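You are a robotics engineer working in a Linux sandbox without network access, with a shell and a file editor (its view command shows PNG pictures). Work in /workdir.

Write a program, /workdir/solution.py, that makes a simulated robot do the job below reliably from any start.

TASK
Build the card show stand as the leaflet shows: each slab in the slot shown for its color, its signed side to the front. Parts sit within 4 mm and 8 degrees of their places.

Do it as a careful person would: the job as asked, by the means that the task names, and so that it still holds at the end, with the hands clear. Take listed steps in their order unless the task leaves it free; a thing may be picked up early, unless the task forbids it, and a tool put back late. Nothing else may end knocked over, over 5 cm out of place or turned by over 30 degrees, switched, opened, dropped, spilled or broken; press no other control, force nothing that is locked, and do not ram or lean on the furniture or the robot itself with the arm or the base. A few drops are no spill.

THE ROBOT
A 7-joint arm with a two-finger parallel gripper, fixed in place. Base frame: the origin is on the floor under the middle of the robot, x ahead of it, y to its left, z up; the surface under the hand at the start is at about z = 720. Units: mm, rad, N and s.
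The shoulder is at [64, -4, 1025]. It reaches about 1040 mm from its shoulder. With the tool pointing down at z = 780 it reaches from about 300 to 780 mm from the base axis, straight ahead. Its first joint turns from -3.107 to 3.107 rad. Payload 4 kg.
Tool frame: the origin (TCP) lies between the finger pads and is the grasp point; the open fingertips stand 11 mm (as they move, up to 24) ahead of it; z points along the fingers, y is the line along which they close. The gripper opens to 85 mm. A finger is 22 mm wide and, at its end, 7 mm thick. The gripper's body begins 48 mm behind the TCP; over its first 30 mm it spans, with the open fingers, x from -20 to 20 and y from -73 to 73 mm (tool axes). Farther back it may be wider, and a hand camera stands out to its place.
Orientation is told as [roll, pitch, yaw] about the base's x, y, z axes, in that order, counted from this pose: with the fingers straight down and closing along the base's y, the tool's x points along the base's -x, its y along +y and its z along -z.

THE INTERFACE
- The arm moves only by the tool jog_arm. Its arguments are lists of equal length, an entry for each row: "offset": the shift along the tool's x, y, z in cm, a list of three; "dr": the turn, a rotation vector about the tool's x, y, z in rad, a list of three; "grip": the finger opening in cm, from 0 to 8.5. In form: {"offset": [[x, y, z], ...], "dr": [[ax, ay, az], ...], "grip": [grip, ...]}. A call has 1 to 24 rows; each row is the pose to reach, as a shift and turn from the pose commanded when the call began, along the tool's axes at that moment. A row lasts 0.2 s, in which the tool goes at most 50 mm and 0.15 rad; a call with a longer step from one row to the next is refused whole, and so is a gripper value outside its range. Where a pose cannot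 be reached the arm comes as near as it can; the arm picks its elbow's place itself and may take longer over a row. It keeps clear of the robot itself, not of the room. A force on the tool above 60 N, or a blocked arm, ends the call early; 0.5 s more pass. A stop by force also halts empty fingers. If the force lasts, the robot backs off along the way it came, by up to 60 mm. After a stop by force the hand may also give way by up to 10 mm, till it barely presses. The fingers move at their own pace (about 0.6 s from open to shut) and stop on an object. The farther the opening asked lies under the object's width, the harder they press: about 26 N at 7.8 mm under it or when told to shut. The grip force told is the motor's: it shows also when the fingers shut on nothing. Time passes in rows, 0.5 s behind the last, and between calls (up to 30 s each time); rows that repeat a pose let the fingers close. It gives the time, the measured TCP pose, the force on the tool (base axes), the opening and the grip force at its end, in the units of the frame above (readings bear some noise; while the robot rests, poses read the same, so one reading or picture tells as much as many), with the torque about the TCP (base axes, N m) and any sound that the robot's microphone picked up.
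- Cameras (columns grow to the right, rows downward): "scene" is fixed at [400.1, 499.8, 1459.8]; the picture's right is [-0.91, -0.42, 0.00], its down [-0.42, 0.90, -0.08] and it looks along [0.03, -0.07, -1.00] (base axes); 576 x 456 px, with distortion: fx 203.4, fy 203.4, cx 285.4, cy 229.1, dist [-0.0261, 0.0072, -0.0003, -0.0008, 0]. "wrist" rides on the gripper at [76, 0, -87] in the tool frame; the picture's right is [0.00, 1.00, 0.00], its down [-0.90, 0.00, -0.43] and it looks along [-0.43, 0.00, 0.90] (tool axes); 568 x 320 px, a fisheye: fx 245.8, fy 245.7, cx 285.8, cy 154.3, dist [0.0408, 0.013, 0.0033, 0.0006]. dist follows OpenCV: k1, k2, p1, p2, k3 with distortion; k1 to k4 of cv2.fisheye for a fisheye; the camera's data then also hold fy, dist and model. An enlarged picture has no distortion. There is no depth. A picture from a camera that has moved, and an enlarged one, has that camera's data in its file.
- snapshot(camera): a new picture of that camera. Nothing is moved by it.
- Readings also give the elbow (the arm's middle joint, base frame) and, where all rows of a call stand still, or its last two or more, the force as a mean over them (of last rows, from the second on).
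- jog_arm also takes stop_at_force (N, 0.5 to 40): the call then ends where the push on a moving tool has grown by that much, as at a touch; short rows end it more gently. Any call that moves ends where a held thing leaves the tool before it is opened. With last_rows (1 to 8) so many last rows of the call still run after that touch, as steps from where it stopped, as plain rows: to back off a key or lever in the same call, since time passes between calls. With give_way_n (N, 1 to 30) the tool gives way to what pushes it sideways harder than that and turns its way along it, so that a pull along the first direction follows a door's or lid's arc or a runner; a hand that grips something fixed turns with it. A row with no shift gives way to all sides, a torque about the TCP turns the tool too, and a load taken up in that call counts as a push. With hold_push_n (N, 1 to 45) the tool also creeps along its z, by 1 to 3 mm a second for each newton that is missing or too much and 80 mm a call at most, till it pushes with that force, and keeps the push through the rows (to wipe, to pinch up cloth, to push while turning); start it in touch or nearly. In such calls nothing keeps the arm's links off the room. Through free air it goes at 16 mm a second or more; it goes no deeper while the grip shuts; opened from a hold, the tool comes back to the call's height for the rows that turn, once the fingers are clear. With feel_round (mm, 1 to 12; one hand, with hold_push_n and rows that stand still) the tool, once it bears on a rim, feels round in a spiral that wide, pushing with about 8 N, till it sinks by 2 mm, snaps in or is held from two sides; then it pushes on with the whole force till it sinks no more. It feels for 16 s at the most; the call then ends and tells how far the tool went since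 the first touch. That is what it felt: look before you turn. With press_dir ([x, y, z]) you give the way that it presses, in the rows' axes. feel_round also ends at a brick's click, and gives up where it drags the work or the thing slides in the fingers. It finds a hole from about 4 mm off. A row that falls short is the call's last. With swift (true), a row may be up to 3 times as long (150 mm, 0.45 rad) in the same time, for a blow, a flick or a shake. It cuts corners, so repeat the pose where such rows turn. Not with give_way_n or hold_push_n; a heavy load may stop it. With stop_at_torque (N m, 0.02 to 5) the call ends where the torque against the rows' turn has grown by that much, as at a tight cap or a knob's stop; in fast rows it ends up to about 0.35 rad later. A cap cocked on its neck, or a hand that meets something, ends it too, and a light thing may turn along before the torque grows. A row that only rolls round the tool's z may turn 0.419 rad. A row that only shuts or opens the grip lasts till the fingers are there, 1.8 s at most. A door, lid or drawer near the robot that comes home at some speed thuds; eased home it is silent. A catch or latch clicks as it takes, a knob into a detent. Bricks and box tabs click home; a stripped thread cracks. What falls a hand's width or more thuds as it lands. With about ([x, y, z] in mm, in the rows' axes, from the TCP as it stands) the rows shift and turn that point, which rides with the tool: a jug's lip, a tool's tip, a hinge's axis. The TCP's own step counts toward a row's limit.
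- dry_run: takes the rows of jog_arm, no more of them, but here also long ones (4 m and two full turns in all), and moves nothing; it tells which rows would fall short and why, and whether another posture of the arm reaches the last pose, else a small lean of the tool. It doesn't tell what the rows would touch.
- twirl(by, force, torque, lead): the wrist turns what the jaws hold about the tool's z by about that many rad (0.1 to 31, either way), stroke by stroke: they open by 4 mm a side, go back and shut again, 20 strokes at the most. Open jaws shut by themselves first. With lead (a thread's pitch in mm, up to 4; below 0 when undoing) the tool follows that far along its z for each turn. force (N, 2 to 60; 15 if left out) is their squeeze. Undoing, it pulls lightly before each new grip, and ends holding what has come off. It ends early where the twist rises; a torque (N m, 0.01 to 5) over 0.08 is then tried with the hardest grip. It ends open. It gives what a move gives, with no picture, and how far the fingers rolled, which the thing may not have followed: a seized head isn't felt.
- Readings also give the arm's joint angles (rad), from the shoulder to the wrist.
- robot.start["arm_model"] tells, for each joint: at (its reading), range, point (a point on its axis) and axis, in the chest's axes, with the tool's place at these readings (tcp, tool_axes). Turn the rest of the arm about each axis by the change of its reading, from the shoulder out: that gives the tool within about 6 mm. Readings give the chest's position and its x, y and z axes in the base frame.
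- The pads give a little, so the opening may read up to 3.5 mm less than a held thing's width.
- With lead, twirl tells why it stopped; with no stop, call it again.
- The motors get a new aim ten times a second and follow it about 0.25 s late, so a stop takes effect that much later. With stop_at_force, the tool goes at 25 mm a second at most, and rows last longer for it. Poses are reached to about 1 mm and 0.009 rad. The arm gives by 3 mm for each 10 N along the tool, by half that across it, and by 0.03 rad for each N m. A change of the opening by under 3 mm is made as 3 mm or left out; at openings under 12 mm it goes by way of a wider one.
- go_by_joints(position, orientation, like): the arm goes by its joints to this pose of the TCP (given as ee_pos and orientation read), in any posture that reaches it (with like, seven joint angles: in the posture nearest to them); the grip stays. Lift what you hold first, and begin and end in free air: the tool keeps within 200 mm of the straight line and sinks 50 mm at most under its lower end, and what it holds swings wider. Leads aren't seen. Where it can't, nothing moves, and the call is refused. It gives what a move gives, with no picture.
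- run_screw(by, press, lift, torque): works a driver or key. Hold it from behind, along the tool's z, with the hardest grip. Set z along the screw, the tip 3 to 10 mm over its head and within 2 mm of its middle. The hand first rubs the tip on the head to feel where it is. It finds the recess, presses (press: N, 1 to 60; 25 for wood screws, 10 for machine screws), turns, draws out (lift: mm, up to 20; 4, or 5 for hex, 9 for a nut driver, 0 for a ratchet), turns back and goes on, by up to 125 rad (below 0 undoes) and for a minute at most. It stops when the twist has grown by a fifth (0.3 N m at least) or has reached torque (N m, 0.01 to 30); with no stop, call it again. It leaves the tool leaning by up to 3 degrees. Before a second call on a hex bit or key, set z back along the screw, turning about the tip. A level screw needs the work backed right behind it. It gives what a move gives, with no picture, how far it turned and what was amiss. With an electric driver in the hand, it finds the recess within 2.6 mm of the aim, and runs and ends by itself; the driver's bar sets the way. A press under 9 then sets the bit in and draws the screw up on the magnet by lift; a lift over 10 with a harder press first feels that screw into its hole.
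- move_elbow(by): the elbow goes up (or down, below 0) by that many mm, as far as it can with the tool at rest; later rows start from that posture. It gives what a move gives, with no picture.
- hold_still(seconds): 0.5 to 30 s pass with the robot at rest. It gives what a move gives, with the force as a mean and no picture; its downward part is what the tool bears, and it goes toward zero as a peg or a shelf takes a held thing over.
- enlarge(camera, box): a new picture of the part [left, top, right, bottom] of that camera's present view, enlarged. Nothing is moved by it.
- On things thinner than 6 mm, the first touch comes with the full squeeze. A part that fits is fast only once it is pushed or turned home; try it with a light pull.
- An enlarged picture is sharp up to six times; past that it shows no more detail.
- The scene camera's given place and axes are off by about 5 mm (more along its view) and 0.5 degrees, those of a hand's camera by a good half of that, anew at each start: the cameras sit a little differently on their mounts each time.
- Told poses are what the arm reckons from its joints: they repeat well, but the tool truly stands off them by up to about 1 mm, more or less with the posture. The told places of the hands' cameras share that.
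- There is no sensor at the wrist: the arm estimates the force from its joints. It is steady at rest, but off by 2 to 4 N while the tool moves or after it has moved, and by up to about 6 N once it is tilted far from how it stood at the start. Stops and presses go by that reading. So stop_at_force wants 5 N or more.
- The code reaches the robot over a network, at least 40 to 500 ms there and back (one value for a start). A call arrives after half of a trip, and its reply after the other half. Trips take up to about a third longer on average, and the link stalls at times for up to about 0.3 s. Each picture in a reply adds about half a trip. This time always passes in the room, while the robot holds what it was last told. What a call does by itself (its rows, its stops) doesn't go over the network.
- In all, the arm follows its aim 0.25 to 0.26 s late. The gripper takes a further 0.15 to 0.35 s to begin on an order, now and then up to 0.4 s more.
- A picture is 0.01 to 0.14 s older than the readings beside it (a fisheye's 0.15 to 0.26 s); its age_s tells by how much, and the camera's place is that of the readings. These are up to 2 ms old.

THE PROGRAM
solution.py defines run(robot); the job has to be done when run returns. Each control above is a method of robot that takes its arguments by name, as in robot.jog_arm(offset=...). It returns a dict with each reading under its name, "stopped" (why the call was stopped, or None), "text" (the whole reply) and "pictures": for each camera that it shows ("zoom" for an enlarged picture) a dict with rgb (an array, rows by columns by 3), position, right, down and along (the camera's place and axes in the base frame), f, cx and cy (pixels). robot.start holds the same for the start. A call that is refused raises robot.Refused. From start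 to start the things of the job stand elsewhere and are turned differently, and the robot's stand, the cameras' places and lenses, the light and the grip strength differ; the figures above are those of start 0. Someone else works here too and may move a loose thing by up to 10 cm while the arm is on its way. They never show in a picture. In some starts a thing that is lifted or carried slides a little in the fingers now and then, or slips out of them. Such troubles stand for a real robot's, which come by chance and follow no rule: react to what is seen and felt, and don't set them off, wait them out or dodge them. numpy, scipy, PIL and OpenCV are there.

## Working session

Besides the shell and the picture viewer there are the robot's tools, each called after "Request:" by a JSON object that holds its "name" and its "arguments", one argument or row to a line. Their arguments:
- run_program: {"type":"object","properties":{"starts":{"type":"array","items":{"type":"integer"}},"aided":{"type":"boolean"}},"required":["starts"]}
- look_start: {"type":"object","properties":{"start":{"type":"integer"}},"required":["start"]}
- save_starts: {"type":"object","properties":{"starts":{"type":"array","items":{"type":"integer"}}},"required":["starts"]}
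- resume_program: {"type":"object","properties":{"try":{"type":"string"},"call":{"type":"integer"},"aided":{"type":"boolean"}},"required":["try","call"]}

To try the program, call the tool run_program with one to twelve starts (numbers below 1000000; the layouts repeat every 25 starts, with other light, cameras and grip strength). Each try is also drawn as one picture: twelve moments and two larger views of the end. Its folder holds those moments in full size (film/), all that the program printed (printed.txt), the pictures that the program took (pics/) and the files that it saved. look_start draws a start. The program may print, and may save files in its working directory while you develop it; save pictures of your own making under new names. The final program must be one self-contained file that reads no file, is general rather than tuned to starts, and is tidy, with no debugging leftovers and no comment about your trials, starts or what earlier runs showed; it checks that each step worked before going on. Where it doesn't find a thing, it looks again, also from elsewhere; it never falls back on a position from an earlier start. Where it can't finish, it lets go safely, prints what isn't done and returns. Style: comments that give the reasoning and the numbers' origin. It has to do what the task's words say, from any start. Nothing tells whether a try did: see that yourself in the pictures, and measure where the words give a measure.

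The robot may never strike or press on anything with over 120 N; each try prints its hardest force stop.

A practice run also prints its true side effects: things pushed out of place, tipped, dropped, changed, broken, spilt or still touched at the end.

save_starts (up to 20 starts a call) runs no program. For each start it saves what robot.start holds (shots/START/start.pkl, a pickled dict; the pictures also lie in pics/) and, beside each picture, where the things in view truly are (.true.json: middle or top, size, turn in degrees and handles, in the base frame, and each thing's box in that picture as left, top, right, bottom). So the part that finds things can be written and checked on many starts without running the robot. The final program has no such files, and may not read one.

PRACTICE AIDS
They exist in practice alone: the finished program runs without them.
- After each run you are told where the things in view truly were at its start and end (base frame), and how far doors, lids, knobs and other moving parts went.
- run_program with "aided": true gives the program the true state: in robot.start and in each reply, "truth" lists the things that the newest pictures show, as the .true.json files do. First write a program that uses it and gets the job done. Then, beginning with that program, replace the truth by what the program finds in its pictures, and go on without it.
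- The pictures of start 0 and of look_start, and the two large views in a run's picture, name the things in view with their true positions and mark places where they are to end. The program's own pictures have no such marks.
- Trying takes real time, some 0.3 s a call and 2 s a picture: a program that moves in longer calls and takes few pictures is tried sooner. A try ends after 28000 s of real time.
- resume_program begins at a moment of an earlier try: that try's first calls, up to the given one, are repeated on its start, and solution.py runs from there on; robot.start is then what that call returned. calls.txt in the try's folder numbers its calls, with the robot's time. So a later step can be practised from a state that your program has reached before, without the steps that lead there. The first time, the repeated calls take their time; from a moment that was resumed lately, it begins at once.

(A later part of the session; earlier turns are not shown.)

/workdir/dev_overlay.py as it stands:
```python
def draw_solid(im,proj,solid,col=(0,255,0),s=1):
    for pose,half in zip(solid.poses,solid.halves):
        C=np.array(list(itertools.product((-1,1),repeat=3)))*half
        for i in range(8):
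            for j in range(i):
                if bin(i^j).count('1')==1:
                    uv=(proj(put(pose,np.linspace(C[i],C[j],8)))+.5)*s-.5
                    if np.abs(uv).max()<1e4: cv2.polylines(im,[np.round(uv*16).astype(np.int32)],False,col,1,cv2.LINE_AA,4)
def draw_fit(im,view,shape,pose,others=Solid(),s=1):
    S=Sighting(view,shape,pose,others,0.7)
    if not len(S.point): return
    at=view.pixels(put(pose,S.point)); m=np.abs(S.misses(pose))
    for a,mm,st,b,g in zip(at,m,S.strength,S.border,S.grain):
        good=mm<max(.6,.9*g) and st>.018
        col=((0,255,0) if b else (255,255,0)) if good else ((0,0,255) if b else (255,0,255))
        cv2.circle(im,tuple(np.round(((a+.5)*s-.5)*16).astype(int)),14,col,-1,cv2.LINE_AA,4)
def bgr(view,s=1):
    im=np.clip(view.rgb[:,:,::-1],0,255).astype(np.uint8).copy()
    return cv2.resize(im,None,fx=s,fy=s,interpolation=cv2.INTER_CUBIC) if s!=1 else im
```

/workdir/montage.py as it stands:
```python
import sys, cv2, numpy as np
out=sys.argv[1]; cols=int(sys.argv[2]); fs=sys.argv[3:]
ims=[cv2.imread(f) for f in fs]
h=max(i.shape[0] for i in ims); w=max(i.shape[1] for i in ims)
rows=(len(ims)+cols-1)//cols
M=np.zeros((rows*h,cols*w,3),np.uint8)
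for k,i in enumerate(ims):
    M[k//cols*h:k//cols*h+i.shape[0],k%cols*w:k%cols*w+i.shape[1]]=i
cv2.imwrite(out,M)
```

```bash
cd /workdir && cat src/c_vision.py | sed -n 1,340p
```

```text
# ----------------------------------------------------------------------------
# Pictures
# ----------------------------------------------------------------------------
class View:
    """An enlarged picture of the hand camera. mount is the camera's pose in the tool's axes."""

    def __init__(self, picture, mount, tool, width, gain=None):
        self.rgb = picture["rgb"].astype(np.float32)
        self.size = np.array(self.rgb.shape[1::-1])
        self.focal, self.centre = picture["f"], np.array([picture["cx"], picture["cy"]], float)
        self.pose, self.tool = tool @ mount, tool
        # Of the hand, only the palm and the fingers can be in the way.
        self.fingers = hand(width).near((-20, -99, -95), (20, 99, 99)).at(tool)
        self.gain = np.ones(3) if gain is None else gain
        self._tones, self._colours = None, {}

    @property
    def eye(self):
        return self.pose[:3, 3]

    def pixels(self, points, pose=None):
        pose = self.pose if pose is None else pose
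        seen = (np.asarray(points, float) - pose[:3, 3]) @ pose[:3, :3]
        return seen[..., :2] / np.maximum(seen[..., 2:], 1e-3) * self.focal + self.centre

    def rays(self, pixels):
        flat = (np.asarray(pixels, float) - self.centre) / self.focal
        return unit(np.c_[flat, np.ones(len(flat))] @ self.pose[:3, :3].T)

    def ranges(self, solid):
        """For each pixel, how far away this solid is; worked out on every fourth pixel."""
        columns, rows = np.meshgrid(*(np.arange(1.5, size, 4) for size in self.size))
        far = solid.depth(self.eye, self.eye + self.rays(np.c_[columns.ravel(), rows.ravel()]))
        return far.reshape(rows.shape).repeat(4, 0).repeat(4, 1)

    def at_height(self, pixels, z):
        """Where the rays through these pixels meet a level plane; nan if they do not."""
        rays = self.rays(pixels)
        far = (z - self.eye[2]) / np.where(rays[:, 2] < -1e-3, rays[:, 2], np.nan)
        return self.eye + rays * far[:, None]

    def shows(self, pixels, margin=2):
        return np.all((pixels > margin) & (pixels < self.size - 1 - margin), axis=-1)

    def grain(self, point):
        """The size of a pixel at that point, in mm."""
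        return (point - self.eye) @ self.pose[:3, 2] / self.focal

    def lookup(self, layer, pixels):
        column = np.clip(np.rint(pixels[..., 0]), 0, self.size[0] - 1).astype(int)
        row = np.clip(np.rint(pixels[..., 1]), 0, self.size[1] - 1).astype(int)
        return layer[row, column]

    @property
    def tones(self):
        """Log brightness and two log colour ratios: edges then look alike in any light.

        Colour counts more, as shadows change mostly the brightness.
        """
        if self._tones is None:
            r, g, b = np.log(cv2.GaussianBlur(self.rgb, (0, 0), 0.6) + 14).transpose(2, 0, 1)
            self._tones = np.dstack([(r + g + b) / 3, 1.6 * (r - g), (r + g) / 2 - b])
        return self._tones

    def colour(self, name):
        """How much each pixel looks like this colour, from 0 to 1."""
        if name not in self._colours:
            rgb = cv2.GaussianBlur(self.rgb, (0, 0), 0.7) * self.gain.astype(np.float32)
            hue, saturation, value = cv2.split(cv2.cvtColor(rgb / 255, cv2.COLOR_RGB2HSV))
            if name == "pale":
                self._colours[name] = np.clip((0.27 - saturation) / 0.08, 0, 1)
                return self._colours[name]
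            middle, spread = HUES[name]
            off = np.abs((hue - middle + 180) % 360 - 180) / spread
            # The table's wood has a saturation of 0.4, and hues near it need more to count.
            least = {"orange": 0.52, "yellow": 0.52, "oak": 0.42, "walnut": 0.15}.get(name, 0.17)
            self._colours[name] = (np.clip((1.25 - off) / 0.5, 0, 1)
                                   * np.clip((saturation - least) / 0.12, 0, 1)
                                   * np.clip((value - 0.06) / 0.06, 0, 1))
        return self._colours[name]

    def filled(self, name, gap):
        """The same, with gaps of so many mm closed: slots, labels, shadows, things on top."""
        size = int(gap * self.focal / (self.eye[2] - TABLE)) | 1
        return cv2.morphologyEx(cv2.medianBlur(self.colour(name), 5), cv2.MORPH_CLOSE, np.ones((size, size)))

    def balance(self):
        """Channel gains that undo the colour cast, taken from the table's wood."""
        hue, saturation, value = cv2.split(cv2.cvtColor(self.rgb / 255, cv2.COLOR_RGB2HSV))
        wood = ((hue > 25) & (hue < 58) & (saturation > 0.2) & (saturation < 0.6)
                & (value > 0.3) & (value < 0.97))
        if wood.sum() < 500:
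            return np.ones(3)
        gain = TABLE_RGB / np.median(self.rgb[wood], axis=0)
        return gain / gain.mean()


# ----------------------------------------------------------------------------
# Laying a model over a picture
# ----------------------------------------------------------------------------
def outline(shape, eyes, chosen=slice(None)):
    """The edges as seen from each eye (given in the part's axes).

    Returns their points, the direction from the part (or from a hole's rim) outward
    across the line of sight, whether they face the eye, and whether they stand against
    what is behind the part rather than between two of its faces.
    """
    point, tangent = shape.point[chosen], shape.tangent[chosen]
    first, second, rim = shape.first[chosen], shape.second[chosen], shape.rim[chosen]
    sight = unit(eyes[:, None] - point)
    a, b = dot(sight, first), dot(sight, second)
    facing = np.where(rim, a > 0.25, (a > 0.02) | (b > 0.02))
    border = rim | (a <= 0.02) | (b <= 0.02)
    corner = np.where(rim[:, None], second, first + second)
    across = unit(np.cross(tangent, sight))
    across *= np.where(dot(across, corner) < 0, -1, 1)[..., None]
    # A rounded edge shows where the line of sight grazes it.
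    graze = np.where(border[..., None], across, unit(corner))
    return point + shape.radius[chosen, None] * (graze - corner), across, facing, border


def contrast(view, shape, poses, step, chosen, by_colour=0.0, ranges=None, alike=None):
    """For many poses at once: how strongly the picture changes across the chosen edges.

    The two sides are probed `step` mm off, so a pose that far out still scores. by_colour
    (0 to 1) is how much it counts that the part's own colour ends there. ranges: how far
    away the things are that may hide it. alike: the pixels of known things of its colour.
    """
    rim, firm, scores = shape.rim[chosen], ~shape.faint[chosen], []
    for batch in np.array_split(poses, 1 + len(poses) * len(chosen) // 200000):
        turns, places = batch[:, :3, :3], batch[:, :3, 3]
        eyes = np.einsum("kji,kj->ki", turns, view.eye - places)
        point, across, facing, border = outline(shape, eyes, chosen)
        point = point @ turns.transpose(0, 2, 1) + places[:, None]
        across = across @ turns.transpose(0, 2, 1)
        reach = np.maximum(step, 1.2 * view.grain(point))[..., None]
        inner = view.pixels(point - across * np.minimum(reach, 3.0 if shape.kind == "slab" else 99))
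        outer = view.pixels(point + across * reach)
        change = view.lookup(view.tones, inner) - view.lookup(view.tones, outer)
        change = np.where(rim, change[..., 0], np.sqrt(dot(change, change)))
        value = np.clip(change, 0, None) / (np.abs(change) + 0.25)
        if by_colour:
            inside, outside = (view.lookup(view.colour(shape.colour), at) for at in (inner, outer))
            ending = np.where(rim, inside * np.clip(change / 0.5, 0, 1), inside - outside)
            weight = by_colour * firm
            if alike is not None:
                # In front of such a thing the colour can't end, and its own outline proves nothing.
                inside, outside = view.lookup(alike, inner), view.lookup(alike, outer)
                weight = weight * (rim | ~outside)
                ending, value = (v * (outside | ~inside) for v in (ending, value))
            value += weight * (ending - value)
        value *= view.shows(outer)
        if ranges is not None:
            value *= view.lookup(ranges, inner) > norm(point - view.eye, axis=-1) - 10
        counted = facing & border
        scores.append((value * counted).sum(1) / (counted.sum(1) + 1e-6))
    return np.concatenate(scores)


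def scatter(pose, pivot, steps):
    """The pose moved by each row of steps: a shift and a turn in the pivot's axes.

    The pivot is a pose in the part's axes.
    """
    moves = np.tile(np.eye(4), (len(steps), 1, 1))
    moves[:, :3, :3] = Rotation.from_rotvec(steps[:, 3:]).as_matrix()
    moves[:, :3, 3] = steps[:, :3]
    return pose @ pivot @ moves @ inv(pivot)


def level(pose, point):
    """A pivot at this point of a part that has the room's axes."""
    return inv(pose) @ frame(put(pose, point))


def visible(view, shape, pose, others):
    """The edge samples that nothing hides: their numbers, points, outward directions, kinds."""
    eye = put(inv(pose), view.eye)
    point, across, facing, border = (a[0] for a in outline(shape, eye[None]))
    chosen = np.flatnonzero(facing & view.shows(view.pixels(put(pose, point)), 4))
    there = put(pose, point[chosen])
    lifted = point[chosen] + 0.5 * unit(eye - point[chosen])
    hidden = (shape.body.hides(eye, lifted) | view.fingers.hides(view.eye, there, 0.8)
              | others.hides(view.eye, put(pose, lifted), 0.2))
    chosen = chosen[~hidden]
    return chosen, point[chosen], across[chosen], border[chosen]


def climb(view, shape, pose, spread, others=Solid(), pivot=None, by_colour=0.0):
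    """The best-scoring pose within the spread (shifts and turns in the pivot's axes)."""
    chosen = visible(view, shape, pose, others)[0]
    chosen = chosen[~shape.faint[chosen]]
    if len(chosen) < 8:
        return pose, 0.0
    chosen = chosen[::1 + len(chosen) // 110]
    pivot = level(pose, shape.point[chosen].mean(0)) if pivot is None else pivot
    spread = np.array(spread, float)
    lever = np.median(norm(shape.point[chosen] - pivot[:3, 3], axis=1))
    size = max(spread[:3].max(), spread[3:].max() * lever)
    dice = np.random.default_rng(0)
    steps = dice.uniform(-1, 1, (1500, 6)) * spread
    steps[0] = 0
    for shrink in (0.22, 0.11, 0.055, 0.03):
        score = contrast(view, shape, scatter(pose, pivot, steps), max(0.4, size * shrink),
                         chosen, by_colour)
        # Among equals, the pose nearest to the expected one wins.
        score -= 0.02 * ((steps / (spread + 1e-9)) ** 2).max(1)
        best = steps[np.argsort(-score)[:12]]
        steps = np.repeat(best, 40, axis=0) + dice.normal(0, 0.7, (480, 6)) * spread * shrink
        steps[::40] = best
    return scatter(pose, pivot, best[:1])[0], score.max()


class Sighting:
    """The picture's edges near the model's, found to a fraction of a pixel."""

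    def __init__(self, view, shape, pose, others, reach):
        self.view = view
        chosen, self.point, across, self.border = visible(view, shape, pose, others)
        self.rim, self.faint, self.clear = shape.rim[chosen], shape.faint[chosen], shape.clear[chosen]
        # The samples of one edge share its errors: together they count as two or three.
        number = shape.edge_number[chosen]
        count = np.bincount(number)[number]
        self.share = 3 / (count + 4)
        there = put(pose, self.point)
        at = view.pixels(there)
        along = unit(view.pixels(put(pose, self.point + shape.tangent[chosen])) - at)
        self.normal = along[:, ::-1] * [1, -1]
        outward = view.pixels(put(pose, self.point + across)) - at
        self.normal *= np.where((outward * self.normal).sum(1, keepdims=True) < 0, -1, 1)
        self.grain = view.grain(there)
        self.found, self.strength = at, np.zeros(len(at))
        if not len(at):
            return
        limit = np.maximum(reach / self.grain, 1.5)[:, None]
        span = max(np.ceil(limit.max()) + 2, 8)
        offsets = np.arange(-span, span + 0.1, 0.5)
        line = at[:, None] + self.normal[:, None] * offsets[:, None]
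        strip = np.stack([line + along[:, None] * k for k in (-1.5, 0, 1.5)])
        profile = np.stack([map_coordinates(view.tones[..., c], [strip[..., 1], strip[..., 0]],
                                            order=1, mode="nearest").mean(0) for c in range(3)], -1)
        # Log tones pull an edge toward its dark side, so it is located on plain ones.
        plain = np.stack([map_coordinates(view.rgb[..., c], [strip[..., 1], strip[..., 0]],
                                          order=1, mode="nearest").mean(0) for c in range(3)], -1)
        slope = 2 * gaussian_filter1d(profile, 1.4, axis=1, order=1)
        steep = norm(gaussian_filter1d(plain, 1.6, axis=1, order=1), axis=-1)
        strength = np.where(self.rim[:, None], -slope[..., 0], norm(slope, axis=-1))
        peak = (steep >= np.roll(steep, 1, 1)) & (steep > np.roll(steep, -1, 1))
        merit = np.clip(strength, 0, 0.15) * peak * np.clip(1 - 0.7 * (offsets / limit) ** 2, 0, 1)
        merit[np.abs(offsets) > limit] = 0
        rows, top = np.arange(len(at)), np.clip(merit.argmax(1), 1, len(offsets) - 2)
        left, middle, right = (steep[rows, top + k] for k in (-1, 0, 1))
        fraction = np.clip(0.5 * (left - right) / (left - 2 * middle + right - 1e-9), -1, 1)
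        self.found = at + self.normal * (offsets[top] + 0.5 * fraction)[:, None]
        # The picture's grain, as the slope in the calmer stretches of the same line.
        calm = np.percentile(norm(slope, axis=-1), 25, axis=1)
        self.strength = np.where(merit[rows, top] > 0, strength[rows, top] - 1.5 * calm, 0)

    def misses(self, pose, camera=None):
        """From each model edge to the edge found, in mm."""
        at = self.view.pixels(put(pose, self.point), camera)
        return ((self.found - at) * self.normal).sum(1) * self.grain

    def weights(self):
        """One over each miss's scatter. Noise gives slopes of 0.01 a pixel, edges 0.03 to 0.3."""
        scatter_mm = np.hypot(0.3 * self.grain, 0.12) * np.where(self.border, 1, 2.5)
        return np.clip((self.strength - 0.008) / 0.035, 0, 1) / scatter_mm

    def agreement(self, pose, faint_too=False):
        """How much of the model's outline the picture confirms, and of how much."""
        firm = (self.border & ~(self.clear if faint_too else self.faint)) * np.sqrt(self.share)
        near = np.abs(self.misses(pose)) < np.maximum(0.6, 0.9 * self.grain)
        return firm @ (near & (self.strength > 0.018)), firm.sum()


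def solve(misses, seen, prior, start, tolerance):
    """Robust least squares with a Gaussian prior of these widths round zero.

    misses gives the misses of the sightings `seen`; those well over the tolerance (mm)
    are taken for other edges and count less and less.
    """
    weights = np.concatenate([s.weights() for s in seen])
    share = np.concatenate([s.share for s in seen])
    grain = np.concatenate([s.grain for s in seen])
    values, free = start.copy(), np.flatnonzero(prior > 0)
    for ease in (1.0, 0.7, 0.5, 0.4):
        now = misses(values)
        slopes = np.zeros((len(now), len(free)))
        for column, k in enumerate(free):
            nudged = values.copy()
            nudged[k] += prior[k] * 1e-3
            slopes[:, column] = (misses(nudged) - now) / 1e-3
        trust = share * weights ** 2 / (1 + (now / np.maximum(tolerance * ease, grain)) ** 2) ** 2
        normal = slopes.T @ (slopes * trust[:, None]) + np.eye(len(free))
        pull = slopes.T @ (now * trust) + values[free] / prior[free]
        values[free] -= np.linalg.solve(normal, pull) * prior[free]
    return values


def fit(views, shape, pose, prior, others=Solid(), pivot=None, reach=2.5):
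    """Refines a pose that is right to within `reach` mm.

    prior: how far it may be out (shifts and turns in the pivot's axes; 0 is fixed).
    Returns the pose and its mark: the share of its edges that the pictures confirm. Shadow
    and glare cost a right pose about a quarter, and chance gives a wrong one about a third,
    so the limits that are set on marks lie between 0.45 and 0.75.
    """
    pivot = level(pose, shape.middle) if pivot is None else pivot
    prior, values = np.array(prior, float), np.zeros(6)

    def moved(step):
        return scatter(pose, pivot, step[None])[0]

    for limit in (reach, min(reach, 1.5), min(reach, 1.0)):
        seen = [Sighting(view, shape, moved(values), others, limit) for view in views]
        if sum((s.weights() > 0).sum() for s in seen) < 8:
            return pose, 0.0
        values = solve(lambda step: np.concatenate([s.misses(moved(step)) for s in seen]),
                       seen, prior, values, limit)
    good, total = np.sum([s.agreement(moved(values)) for s in seen], axis=0)
    if total < 6 and shape.kind == "slab":
        # With its cap hidden, the card's fainter edges have to tell.
        good, total = np.sum([s.agreement(moved(values), True) for s in seen], axis=0)
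    return moved(values), good / max(total, 6)


def resting(shift, turn, sag=0.5):
    """A prior for a part that rests on something: it may slide, and turn about the vertical."""
    return np.array([shift, shift, sag, 0.004 * sag, 0.004 * sag, turn])


# ----------------------------------------------------------------------------
# Finding parts
# ----------------------------------------------------------------------------
def socket(shape, pose):
    """What hides the foot of a post or slab that stands as in the kit."""
    if shape.kind == "post" and upright(pose):
        return Solid([box(15, 15, (-20, -0.3))]).at(pose)
```

```bash
cd /workdir && python3 montage.py m.png 3 runs/033_start157/ov_101_see_joint.jpg runs/033_start157/ov_104_see_joint.jpg runs/033_start157/ov_259_see_joint.jpg; cat lib.py | head -60; cat t27.py | head -30
```

```text
import glob,json,time,sys
for f in sorted(glob.glob('/workdir/src/*.py'))+['/workdir/dev_overlay.py','/workdir/dev_log.py']: exec(compile(open(f).read(),f,'exec'))
def toolof(r): return frame(r['ee_pos'],Rotation.from_euler('xyz',r['orientation']).as_rotvec())@DOWN
def views_of(run,mount=np.eye(4)):
    V=[]
    for n,kw,r in read_log(f'/workdir/runs/{run}/calls.pkl'):
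        if 'ee_pos' in r: last=r
        if 'zoom' in r['pictures']: V.append(View(r['pictures']['zoom'],mount,toolof(last),last['width']))
    return V
def truth_of(run):
    s=int(run.split('start')[1])%25
    T={}
    for c in ['scene','wrist']:
        for t in json.load(open(f'/workdir/shots/{s}/pics/000_{c}.true.json'))['things']: T[(t['name'],tuple(t['centre']))]=t
    return list(T.values())
exec(open('/workdir/lib.py').read())
class FakeArm: pass
def load(path):
    st=pickle.load(open(path,'rb'))
    b=Builder.__new__(Builder); b.base,b.parts=kit(); b.rack,b.foam=Part('rack',rack_shape()),Part('foam',foam_shape())
    b.held=None;b.grasp=st['grasp'];b.failed=[];b.setbacks=0;b.arm=FakeArm()
    for p in [b.base,b.rack,b.foam]+b.parts:
        p.pose,p.built=st['poses'][p.name]
        if p.name==st['held']: b.held=p
    return b,st
if __name__=='__main__':
  for path in sys.argv[1:]:
    b,st=load(path); print(path)
    for part in b.parts:
        if part.built: continue
        t=time.process_time()
        try: g=plan_grip(part,b.seat_lists(part),b.room(part),[])
        except Trouble as e: print(part.name,e); part.pose=part.seat.pose(); part.built=True; continue
        t1=time.process_time(); b.held,b.grasp=part,g.grasp
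        pl=b.best_placing(); t2=time.process_time()
        print('%-18s open %.0f tip %s z %s | %s roll %.2f/%.2f q %s cpu %.1f %.1f'%(part.name,g.opening,np.round(put(g.grasp,fingertip(width_of(part.shape,g.grasp)))),g.grasp[:3,2],pl.seat is part.seat,pl.roll,pl.last_roll,np.array(posture(pl.pose(0)@g.grasp)),t1-t,t2-t1))
        b.held=None; part.pose=part.seat.pose(); part.built=True
```

View /workdir/m.png

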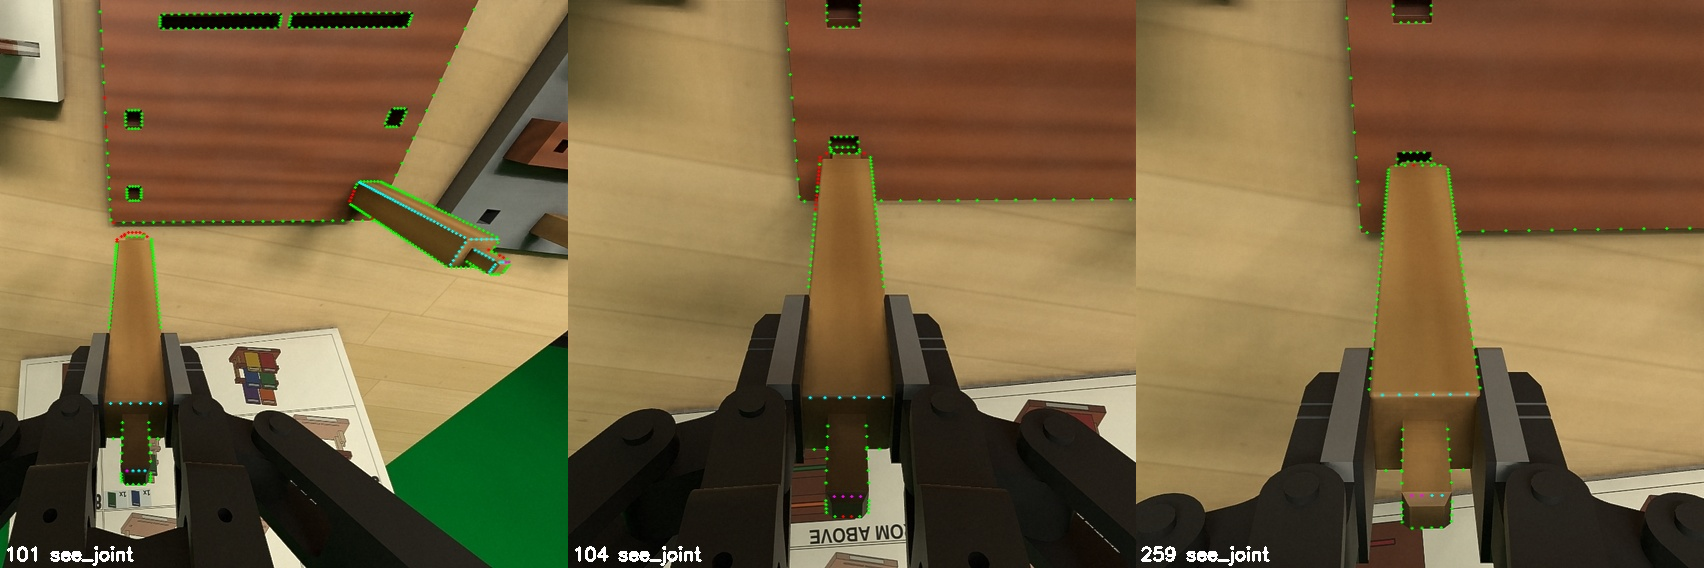

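```bash
cd /workdir && sed -n 52,110p runs/033_start156/trace.txt | cut -c1-200 | grep -v "cut short" ; echo; sed -n 196,330p runs/033_start157/trace.txt | cut -c1-200 | awk '!/cut short/ || c++<3' | awk '!/see_joint/ || d++<6 || d%6==0'
```

```text
  420 #243 see_loose right short post [0.1 0.1 0.2] [0 0 7] poa:1.00 cpu 0
  428 #249 see_loose right short post [-0.1 -0.3  0.2] [0 0 1] poa:1.00 cpu 0
  440 #259 pick right short post w 19.9 at [ 0.  2. 14.] tool z [ 0.    0.2  -0.98] q [681.19   1.22  -1.68  -0.21]  cpu 2
  445 #262 see_joint held [ 0.  -0.   0.1] [0 0 0] stand [ 0.1 -0.7  0.4] [ 0  1 -1] poa:0.85 bwa:0.97 cpu 0
  449 #264 carry to stand roll 0.00/0.00 depth 15.0 down 0.98 q [568.94   1.11  -0.05  -0.02] j [0.26 1.13 0.11]  cpu 0
  449 #265 see_joint held [-0.  1. -2.] [0 0 0] stand [-0.  -0.1  0.1] [0 0 0] poa:0.92 bwa:0.90 cpu 0
  449 #265 insert False off [ 0.3  2.3 22.2] F [ 0.7 -0.1  0.4]   cpu 0
  451 #268 see_joint held [ 0.   0.1 -0.2] [0 0 0] stand [-0.3  0.4 -0.1] [-1  1  0] poa:0.90 bwa:0.98 cpu 0
  455 #270 carry to stand roll 0.00/0.00 depth 15.0 down 0.98 q [570.4    1.12  -0.05  -0.01] j [0.26 1.13 0.1 ]  cpu 0
  455 #271 see_joint held [-0.   0.1  0. ] [0 0 0] stand [ 0.2 -0.3  0.2] [ 0  0 -1] poa:0.89 bwa:0.97 cpu 0
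  460 #276 see_joint held [ 0.   0.1 -0. ] [0 0 0] stand [-0.   0.   0.1] [0 0 0] poa:0.90 bwa:1.00 cpu 0
  468 #283 see_joint held [-0.   0.1 -0. ] [0 0 0] stand [ 0.  -0.2  0. ] [0 0 1] poa:0.90 bwa:1.00 cpu 0
  473 #287 see_joint held [ 0.   0.1 -0. ] [0 0 0] stand [-0.2 -0.1  0. ] [ 0  0 -1] poa:0.90 bwa:1.00 cpu 0
  481 #294 see_joint held [-0.   0.1 -0. ] [0 0 0] stand [0.3 0.3 0.1] [ 0  0 -2] poa:0.88 bwa:1.00 cpu 1
  487 #299 see_joint held [-0.  0. -0.] [0 0 0] stand [-0.1  0.  -0.1] [0 0 1] poa:0.94 bwa:1.00 cpu 0
  495 #306 see_joint held [0. 0. 0.] [0 0 0] stand [ 0.  -0.  -0.1] [0 0 0] poa:0.94 bwa:1.00 cpu 0
  502 #313 see_joint held [-0.1 -0.  -0. ] [0 0 0] stand [-0.1  0.1  0. ] [ 0  0 -1] poa:0.92 bwa:1.00 cpu 0
  510 #319 TROUBLE in insert the right short post does not go in poa:0.92 bwa:1.00 w 19.9 F [1.5, 1.2, 1.5] 
  516 #324 see_joint held [ 0.1  0.1 -0.1] [0 0 0] stand [-0.1  0.2 -0.3] [0 1 3] poa:0.86 bwa:0.92 cpu 0
  520 #326 carry to stand roll 0.00/0.00 depth 15.0 down 0.98 q [569.22   1.11  -0.06  -0.01] j [0.21 1.12 0.07]  cpu 1
  520 #327 see_joint held [-0.  -0.   0.1] [0 0 0] stand [-0.  -0.3  0.3] [ 1  0 -2] poa:0.94 bwa:0.97 cpu 0
  528 #334 see_joint held [-0. -0.  0.] [0 0 0] stand [ 0.2 -0.3  0. ] [0 0 2] poa:0.90 bwa:1.00 cpu 0
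  536 #341 see_joint held [-0. -0.  0.] [0 0 0] stand [-0.   0.2  0.1] [ 0  0 -1] poa:0.94 bwa:1.00 cpu 0
  544 #348 see_joint held [-0.  0.  0.] [0 0 0] stand [ 0.1  0.  -0.1] [0 0 0] poa:0.90 bwa:0.95 cpu 0
  551 #355 see_joint held [ 0.  0. -0.] [0 0 0] stand [-0.1 -0.1  0.1] [ 0  0 -1] poa:0.92 bwa:1.00 cpu 0
  559 #362 see_joint held [ 0.  0. -0.] [0 0 0] stand [-0.  -0.2 -0. ] [0 0 0] poa:0.92 bwa:1.00 cpu 0
  567 #369 see_joint held [-0.  0. -0.] [0 0 0] stand [-0.3  0.2 -0.1] [0 0 0] poa:0.92 bwa:1.00 cpu 0
  575 #376 see_joint held [-0.  0. -0.] [0 0 0] stand [0. 0. 0.] [ 0  0 -1] poa:0.94 bwa:1.00 cpu 0
  583 #382 TROUBLE in insert the right short post does not go in poa:0.94 bwa:1.00 w 19.9 F [-0.3, 1.3, 0.8] 
  591 #387 see_joint held [-0.   0.1 -0. ] [0 0 0] stand [0. 0. 0.] [0 0 0] poa:0.92 tpa:1.00 cpu 0
  595 #389 carry to foam! roll 0.00/0.00 depth 15.0 down 0.98 q [681.47   1.29   1.31   0.2 ] j [-0.14  1.3   1.26]  cpu 0
  595 #390 see_joint held [-0.  0.  0.] [0 0 0] stand [0. 0. 0.] [0 0 0] poa:0.92 tpa:0.96 cpu 0
  602 #395 insert True off [0.3 0.8 0.1] F [0.5 1.3 2.3]   cpu 0
  610 #401 see_loose right short post [0.  0.3 0.1] [0 0 3] poa:0.96 cpu 0
  618 #407 see_loose right short post [ 0.1 -0.3  0.3] [ 0  0 -3] poa:0.94 cpu 0
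  630 #417 pick right short post w 19.9 at [ 0.  2. 15.] tool z [ 0.    0.2  -0.98] q [681.28   1.29   1.31   0.21]  cpu 2
  635 #420 see_joint held [ 0.1 -0.   0.2] [0 1 0] stand [ 0.2  0.3 -0.3] [0 1 3] poa:0.88 bwa:0.95 cpu 0
  639 #422 carry to stand roll 0.00/0.00 depth 15.0 down 0.98 q [569.81   1.11  -0.05  -0.01] j [0.15 1.12 0.04]  cpu 0
  639 #423 see_joint held [-0.1 -0.   0. ] [0 0 0] stand [-0.1 -0.3  0.2] [ 1  0 -3] poa:0.90 bwa:0.97 cpu 1
  647 #428 insert True off [-0.1  0.1  0.1] F [ 0.2 -0.5  2.2]   cpu 1
  650 #431 see_built right short post [-0.3 -0.5  0.1] [-2  0  2] poa:1.00 cpu 0
  650 #431   plan middle rail open 50 [ 0.  0. 65.] [array([-0.04,  0.01, 28.  ])] down 1.00 cpu 13
  668 #435 see_loose middle rail [-0.2 -0.   0.3] [0 0 0] rwa:1.00 cpu 0

 1593 #860 pick red slab w 6.3 at [  2.   0. 100.] tool z [ 0.12  0.   -0.99] q [683.11   1.28   2.23   0.09]  cpu 10
 1598 #863 see_joint held [-0.  -0.6 -0.2] [ 0  0 -1] stand [ 0.3 -1.1  0.3] [-1  0  1] sre:1.00 bwa:0.94 cpu 0
 1603 #865 carry to stand roll 0.11/0.17 depth 11.2 down 0.98 q [526.06   0.79   1.62   0.18] j [-0.04  0.79  1.59]  cpu 1
 1603 #866 see_joint held [ 0.  -0.  -0.1] [ 0  0 -1] stand [-0.1 -0.5  0.6] [-2  0 -2] sre:1.00 bwa:0.98 cpu 0
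 1610 #871   cut short stopped in row 8: the force on the tool changed by as much a F [ 1.6 -1.6  0.4] w 6.3 [2.8 3.  5. ] [-17 -23   3] []
 1610 #871 insert True off [0.2 0.4 2.4] F [ 1.6 -1.6  0.4] stopped in row 8: th  cpu 0
 1615 #875 see_built red slab [-0.   0.4 -0. ] [ 2 -1  1] sre:0.99 cpu 0
 1615 #875   plan yellow slab open 26 [ 0.  0. 65.] [array([-0.11, -0.08, 28.  ])] down 1.00 cpu 10
 1631 #879 see_loose yellow slab [ 0.5 -0.2 -0.3] [  1   0 -11] sye:1.00 cpu 0
 1639 #885 see_loose yellow slab [-0.2  0.2 -0.2] [ 1  0 -2] sye:1.00 cpu 0
 1652 #895 pick yellow slab w 6.3 at [ -0.   0. 100.] tool z [-0.02  0.   -1.  ] q [692.71   1.38   2.1    0.01]  cpu 10
 1661 #899 see_joint held [-0.   0.4 -5. ] [0 0 0] stand [-0.2  0.8 -1. ] [ 2  1 -2] sye:1.00 bwa:0.96 cpu 1
 1664 #902 see_joint held [0.1 0.  0. ] [0 0 0] stand [0.1 0.2 0.2] [ 0 -1 -1] sye:1.00 bwa:0.91 cpu 0
 1669 #904 carry to stand roll 0.11/0.17 depth 11.2 down 0.99 q [566.76   0.94  -1.11  -0.07] j [ 0.46  1.   -0.84]  cpu 2
 1669 #905 see_joint held [ 0.1 -0.1  0.1] [-1  0 -1] stand [ 0.1  0.2 -0.3] [ 1  2 -2] sye:1.00 bwa:1.00 cpu 0
 1675 #910   cut short stopped in row 5: the force on the tool changed by as much a F [-0.2 -0.6  2.2] w 6.3 [ -0.7  -1.7 -14.9] [11 21  3] []
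 1677 #912 see_joint held [0.  0.1 0.1] [ 0  0 -1] stand [-0.2  0.3 -0.1] [0 1 2] sye:1.00 bwa:0.93 cpu 0
 1684 #917   cut short stopped in row 6: the force on the tool changed by as much a F [ 0.5 -3.2  0.9] w 6.3 [  0.1  -0.3 -11.7] [ 9 21  3] []
 1722 #952 see_joint held [ 0.1 -0.   0.1] [ 0 -1  0] stand [-0.1  0.3  0.1] [0 0 2] sye:1.00 bwa:0.96 cpu 0
 1730 #958 TROUBLE in insert the yellow slab does not go in sye:1.00 bwa:0.96 w 6.3 F [0.4, -1.6, -1.0] 
 1741 #965 carry to stand roll 0.11/0.17 depth 11.2 down 0.99 q [564.26   0.92  -1.09  -0.07] j [ 0.43  0.98 -0.83]  cpu 1
 1771 #993 see_joint held [-0.  0.  0.] [0 0 0] stand [ 0.1 -0.2  0.1] [0 0 2] sye:1.00 bwa:0.97 cpu 0
 1801 #1019 TROUBLE in insert the yellow slab does not go in sye:1.00 bwa:0.92 w 6.3 F [0.9, -1.2, 0.2] 
 1820 #1030 carry to rack! roll 0.00/0.00 depth 22.0 down 1.00 q [658.59   1.27   2.34   0.03] j [-0.11  1.28  2.29]  cpu 1
 1820 #1031 see_joint held [-0.1 -0.   0. ] [0 0 0] stand [-0.  0.  0.] [0 0 0] sye:1.00 tpa:1.00 cpu 0
 1868 #1073 see_joint held [0.  0.1 0. ] [1 0 1] stand [-0.  0.  0.] [0 0 0] sye:1.00 tpa:1.00 cpu 0
 1885 #1086 TROUBLE in insert the yellow slab does not go in sye:1.00 tpa:1.00 w 6.3 F [1.8, -1.9, -0.9] 
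 1895 #1093 carry to rack! roll 0.00/0.00 depth 22.0 down 1.00 q [656.52   1.25   2.34   0.02] j [-0.15  1.26  2.27]  cpu 0
 1918 #1114 see_joint held [0. 0. 0.] [0 0 0] stand [-0.  0.  0.] [0 0 0] sye:1.00 tpa:1.00 cpu 0
 1958 #1148 TROUBLE in insert the yellow slab does not go in sye:1.00 tpa:1.00 w 6.3 F [0.4, -1.8, 1.0] 
 1981 #1157 set_down at [318.7 532.5 887. ]  cpu 1
 2007 #1177 check_parts lost: yellow slab  cpu 5
 2007 #1177 find_standing lost: yellow slab  cpu 2
 2007 #1177   hunt slab yellow (array([249.52, 535.85, 743.04]), array([-1.  ,  0.01,  0.01])) 0.82
 2059 #1192   hunt slab yellow (array([249.84, 535.93, 742.82]), array([-1.  ,  0.02, -0.  ])) 0.83
 2059 #1192 find_fallen yes:250,536,743/-91/90  cpu 46
 2093 #1198 look_for_label pus:709,281,760/38/90 yes:250,536,743/-91/90 spu:0.96 cpu 0
 2093 #1198 survey rat:704,152,734/141/0 fot:296,599,730/139/0 pus:709,281,760/38/90 yes:250,536,743/-91/90  cpu 55
 2093 #1198   plan yellow slab open 85 [ 0.  0. 65.] [array([ 0.,  0., 28.])] down 0.83 cpu 4
 2108 #1203 see_loose yellow slab [-0.5  0.3 -0.1] [ 0 -1  0] sye:0.87 cpu 0
 2115 #1208 see_loose yellow slab [-0.1  0.1 -0.1] [ 0 -1  0] sye:0.70 cpu 0
 2129 #1218 pick yellow slab w 80.1 at [ 0.  4. 68.] tool z [ 0.   -0.8  -0.59] q [539.62   0.92  -2.22   0.85]  cpu 5
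 2144 #1224 carry to rack! roll 0.00/0.00 depth 22.0 down 0.57 q [550.63   0.72  -0.89  -1.57] j [-0.23  0.58 -0.9 ]  cpu 1
 2144 #1225 see_joint held [-0.1 -0.1 -3.5] [ 0 -2 -1] stand [-0.  0.  0.] [0 0 0] sye:1.00 tpa:1.00 cpu 1
 2144 #1225 insert False off [-4.4  1.  45.4] F [ 1.2 -2.6 -0.2]   cpu 1
 2150 #1230 carry to rack! roll 0.00/0.00 depth 22.0 down 0.57 q [549.84   0.72  -0.89  -1.57] j [-0.23  0.58 -0.91]  cpu 0
 2167 #1243 insert True off [ 0.3 -0.4  1.2] F [-0.8 -3.5  3.6]   cpu 0
 2170 #1245   plan yellow slab open 26 [ 0.  0. 65.] [array([ 0.03, -0.09, 28.  ])] down 0.96 cpu 7
 2190 #1251 see_loose yellow slab [ 0.1  7.8 -0.2] [  0   0 -15] sye:0.90 cpu 1
 2193 #1253   plan yellow slab open 26 [ 0.  0. 65.] [array([ 0.03, -0.09, 28.  ])] down 0.96 cpu 9
 2205 #1257 see_loose yellow slab [-0.2  0.   0. ] [ 0  0 -3] sye:0.95 cpu 0
 2213 #1263 see_loose yellow slab [ 0.3 -0.1  0. ] [0 0 3] sye:0.94 cpu 0
 2224 #1271 pick yellow slab w 6.3 at [ -3.   0. 109.] tool z [-0.32  0.   -0.95] q [689.1    1.2    2.01   0.28]  cpu 18
 2237 #1277 carry to stand roll 0.11/0.17 depth 11.2 down 0.95 q [601.13   1.16  -0.82  -0.35] j [ 0.09  1.18 -0.78]  cpu 1
 2245 #1285 see_joint held [ 0.   0.1 -0.1] [2 0 1] stand [-0.1 -0.2 -0.3] [-1  2  2] sye:1.00 bwa:0.93 cpu 0
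 2253 #1290 insert True off [0.3 1.8 1.8] F [-0.4 -1.9  5.8]   cpu 0
 2259 #1294 see_built yellow slab [0.1 0.3 0.1] [-3 -1  4] sye:0.98 cpu 0
 2262 #1295 done, real 3280 s, cpu 490 s
```

```bash
cd /workdir && cat src/b_parts.py
```

```text
# ----------------------------------------------------------------------------
# The kit. Sizes were measured with the hand camera. In every part x runs along
# the stand, y from its front to its back and z up.
# ----------------------------------------------------------------------------
TABLE = 720.0
BASE_TOP, FOAM_TOP, RACK_TOP = TABLE + 24, TABLE + 20, TABLE + 28
POST_X, SLOT_X, ROW = 103.0, 44.0, 58.0       # holes and slots from the middle; row pitch
TALL, SHORT = 115.0, 50.0                     # posts, from shoulder to shoulder
FOOT, TENON, CHAMFER = 15.0, 18.0, 1.2        # their lower and upper tenons
RAIL_HIGH, SLOT_DEEP, SLAB_HIGH, CAP = 22.0, 15.0, 136.0, 28.0
SLOT, RACK_SLOT, RACK_DEEP = (81.5, 7.5), (84.0, 8.0), 22.0
RACK_SLOTS = list(itertools.product((-52, 52), (-65, 0, 65)))
FOAM_HOLES = [(x, -66) for x in (-90, -30, 30, 90)]

# Hues in degrees, with the table's wood balanced to TABLE_RGB, and how far they stray.
TABLE_RGB = np.array([200.0, 172.0, 120.0])
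HUES = {"red": (354, 13), "orange": (24, 11), "yellow": (50, 11), "green": (135, 35),
        "blue": (220, 20), "purple": (272, 25), "walnut": (13, 13), "oak": (37, 14)}


class Shape:
    """A kind of part: the room that it takes and the edges that a camera can see."""

    def __init__(self, kind, colour, stands=0.0, depth=0.0, tip=0.0):
        """stands: its z in the kit. depth: of its joint. tip: the z that enters first."""
        self.kind, self.colour = kind, colour
        self.stands, self.depth, self.tip = stands, depth, Z * tip
        self.boxes, self.opaque, self.holes, self.samples = [], [], [], []

    def edge(self, a, b, first, second, gap, radius=0.0, rim=False, faint=0):
        """Samples along an edge; first and second are the normals of its faces.

        faint is 1 for an edge that does not always show, 2 for one of clear plastic.
        """
        count = max(4, int(norm(b - a) / gap))
        margin = min(0.2, 2.5 / norm(b - a))
        number = len(self.samples)
        for share in np.linspace(margin, 1 - margin, count):
            self.samples.append([*(a + (b - a) * share), *unit(b - a), *first, *second,
                                 radius, rim, faint, number])

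    def block(self, x, y, z, gap, radius=0.0, skip=(), faint=0):
        """Adds a box. Edges of the faces in skip, as (axis, sign), adjoin another box."""
        pose, half = box(x, y, z)
        self.boxes.append((pose, half))
        if not faint:
            self.opaque.append((pose, half - 0.3 * radius - 0.15))
        axes = np.eye(3)
        for along in range(3):
            i, j = [k for k in range(3) if k != along]
            for si, sj in itertools.product((-1, 1), repeat=2):
                if (i, si) not in skip and (j, sj) not in skip:
                    middle = pose[:3, 3] + si * half[i] * axes[i] + sj * half[j] * axes[j]
                    reach = half[along] * axes[along]
                    self.edge(middle - reach, middle + reach, si * axes[i], sj * axes[j],
                              gap, radius, faint=faint)
        return self

    def hole(self, x, y, z, size, face=Z, faint=0):
        """Adds a hole, whose rim shows as a step into the dark."""
        middle = np.array([x, y, z], float)
        self.holes.append((frame(middle), (size[0] / 2, size[1] / 2, RACK_DEEP)))
        for out, along, far, long in ((X, Y, *size), (Y, X, *size[::-1])):
            for sign in (-1, 1):
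                side = middle + sign * out * far / 2
                self.edge(side - along * long / 2, side + along * long / 2, face, -sign * out,
                          5.0, rim=True, faint=faint)
        return self

    def done(self):
        table = np.array(self.samples, float)
        self.point, self.tangent, self.first, self.second = np.split(table[:, :12], 4, axis=1)
        self.radius, self.rim, self.faint = table[:, 12], table[:, 13] > 0, table[:, 14] > 0
        self.clear, self.edge_number = table[:, 14] > 1, table[:, 15].astype(int)
        self.solid, self.body = Solid(self.boxes), Solid(self.opaque)
        dots = self.solid.dots()
        self.low, self.high = dots.min(0), dots.max(0)
        self.middle = (self.low + self.high) / 2
        # The first box is the coloured bulk of the part.
        self.core, self.half = self.boxes[0][0][:3, 3], self.boxes[0][1]
        return self


def base_shape():
    """Origin: the middle of its top."""
    shape = Shape("base", "walnut", BASE_TOP).block(125, 85, (-24, 0), 9, skip=[(2, -1)])
    for side in (-1, 1):
        shape.hole(side * SLOT_X, -ROW, 0, SLOT)
        for y in (0, ROW):
            shape.hole(side * POST_X, y, 0, (12.7, 12.7))
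    return shape.done()


def rack_shape():
    """The white block in which the slabs come. Origin: the middle of its top."""
    shape = Shape("tray", "pale", RACK_TOP).block(105, 95, (-28, 0), 9, skip=[(2, -1)])
    for x, y in RACK_SLOTS:
        shape.hole(x, y, 0, RACK_SLOT, faint=1)
    return shape.done()


def foam_shape():
    """The grey block that bears the posts and rails. Origin: the middle of its top."""
    shape = Shape("tray", "pale", FOAM_TOP).block(128, 95, (-20, 0), 9, skip=[(2, -1)])
    for x, y in FOAM_HOLES:
        shape.hole(x, y, 0, (14, 14), faint=1)
    return shape.done()


def post_shape(length):
    """Origin: the middle of its lower shoulder. A tenon's outline ends at its chamfer."""
    shape = Shape("post", "oak", FOAM_TOP, FOOT, -FOOT).block(10, 10, (0, length), 3, radius=1.0)
    shape.block(4, 4, (length, length + TENON - CHAMFER), 2.5, skip=[(2, -1)])
    return shape.block(6, 6, (CHAMFER - FOOT, 0), 2.5, skip=[(2, 1)]).done()


def rail_shape():
    """Origin: the middle of its underside. The end holes go right through."""
    shape = Shape("rail", "walnut", FOAM_TOP, TENON).block(119, 15, (0, RAIL_HIGH), 6)
    for side in (-1, 1):
        shape.hole(side * SLOT_X, 0, RAIL_HIGH, SLOT)
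        shape.hole(side * POST_X, 0, RAIL_HIGH, (8.8, 8.8))
        shape.hole(side * POST_X, 0, 0, (8.8, 8.8), face=-Z)
    return shape.done()


def slab_shape(colour):
    """Origin: the middle of its foot. A coloured cap, the card, its clear case; signed side -y."""
    shape = Shape("slab", colour, RACK_TOP - RACK_DEEP, SLOT_DEEP)
    shape.block(40, 3.2, (SLAB_HIGH - CAP, SLAB_HIGH), 3, radius=0.8)
    shape.block(31.75, 0.2, (16.5, 105.5), 6, skip=[(2, 1)], faint=1)
    return shape.block(40, 3, (0, SLAB_HIGH - CAP), 8, skip=[(2, 1)], faint=2).done()


def assembly(members, slabs):
    """One shape out of the base and what is built on it, each with its pose in the whole.

    slabs: the solid of those that stand in it. The rim of a filled slot does not show.
    """
    shape = Shape("base", "walnut", BASE_TOP)
    for member, pose in members:
        shape.boxes += [(pose @ p, half) for p, half in member.boxes]
        shape.opaque += [(pose @ p, half) for p, half in member.opaque]
        table = np.array(member.samples, float)
        table[:, :12] = (table[:, :12].reshape(-1, 4, 3) @ pose[:3, :3].T).reshape(-1, 12)
        table[:, :3] += pose[:3, 3]
        table[:, 15] += len(shape.samples)
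        shape.samples += table.tolist()
    table = np.array(shape.samples)
    shape.samples = table[(table[:, 13] == 0) | (slabs.distance(table[:, :3]) > 2.5)]
    return shape.done()


def upright(pose):
    return bool(pose[2, 2] > 0.98)


def spins(count):
    """So many even turns about a part's own z."""
    return [frame(turn=Z * 2 * np.pi * k / count) for k in range(count)]


def symmetries(shape):
    """The turns that leave a part looking the same."""
    return spins({"post": 4, "rail": 2}.get(shape.kind, 1))


class Seat:
    """A place for a part: its pose in the axes of what carries it, and the turns that also do.

    depth is that of its joint, or 0 on a plain top.
    """

    def __init__(self, carrier, place, turns, depth=0.0, cost=0.0):
        self.carrier, self.place, self.turns, self.depth, self.cost = carrier, place, turns, depth, cost

    def pose(self):
        return self.carrier.pose @ self.place


class Part:
    """One thing of the kit, and where it belongs on its carrier."""

    def __init__(self, name, shape, carrier=None, place=(0, 0, 0), needs=()):
        self.name, self.shape, self.needs = name, shape, [carrier, *needs]
        self.seat = Seat(carrier, frame(place), symmetries(shape), shape.depth)
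        self.pose = None          # where it was last seen
        self.built = shape.kind == "base"
        self.side_known = True
        self.attempts = 0

    def solid(self):
        return self.shape.solid.at(self.pose)

    def offset(self, pose=None):
        """The part's pose in the axes of its place in the stand."""
        return inv(self.seat.pose()) @ (self.pose if pose is None else pose)


def kit():
    """The base, and the other parts in the order of the leaflet's steps."""
    base, rail = Part("base", base_shape()), rail_shape()
    parts, rows = [], []
    for size, row, length, y in (("tall", "top", TALL, ROW), ("short", "middle", SHORT, 0)):
        post = post_shape(length)
        parts += [Part(f"{side} {size} post", post, base, (x, y, 0))
                  for side, x in (("left", -POST_X), ("right", POST_X))]
        parts.append(Part(f"{row} rail", rail, base, (0, y, length), parts[-2:]))
        rows.append((parts[-1], 0, RAIL_HIGH))
    # The leaflet's colour key, from the back row to the front row, left to right.
    key = (("orange", "purple"), ("green", "blue"), ("red", "yellow"))
    for colours, (carrier, y, top) in zip(key, rows + [(base, -ROW, 0)]):
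        parts += [Part(f"{colour} slab", slab_shape(colour), carrier, (x, y, top - SLOT_DEEP))
                  for colour, x in zip(colours, (-SLOT_X, SLOT_X))]
    return base, parts
```

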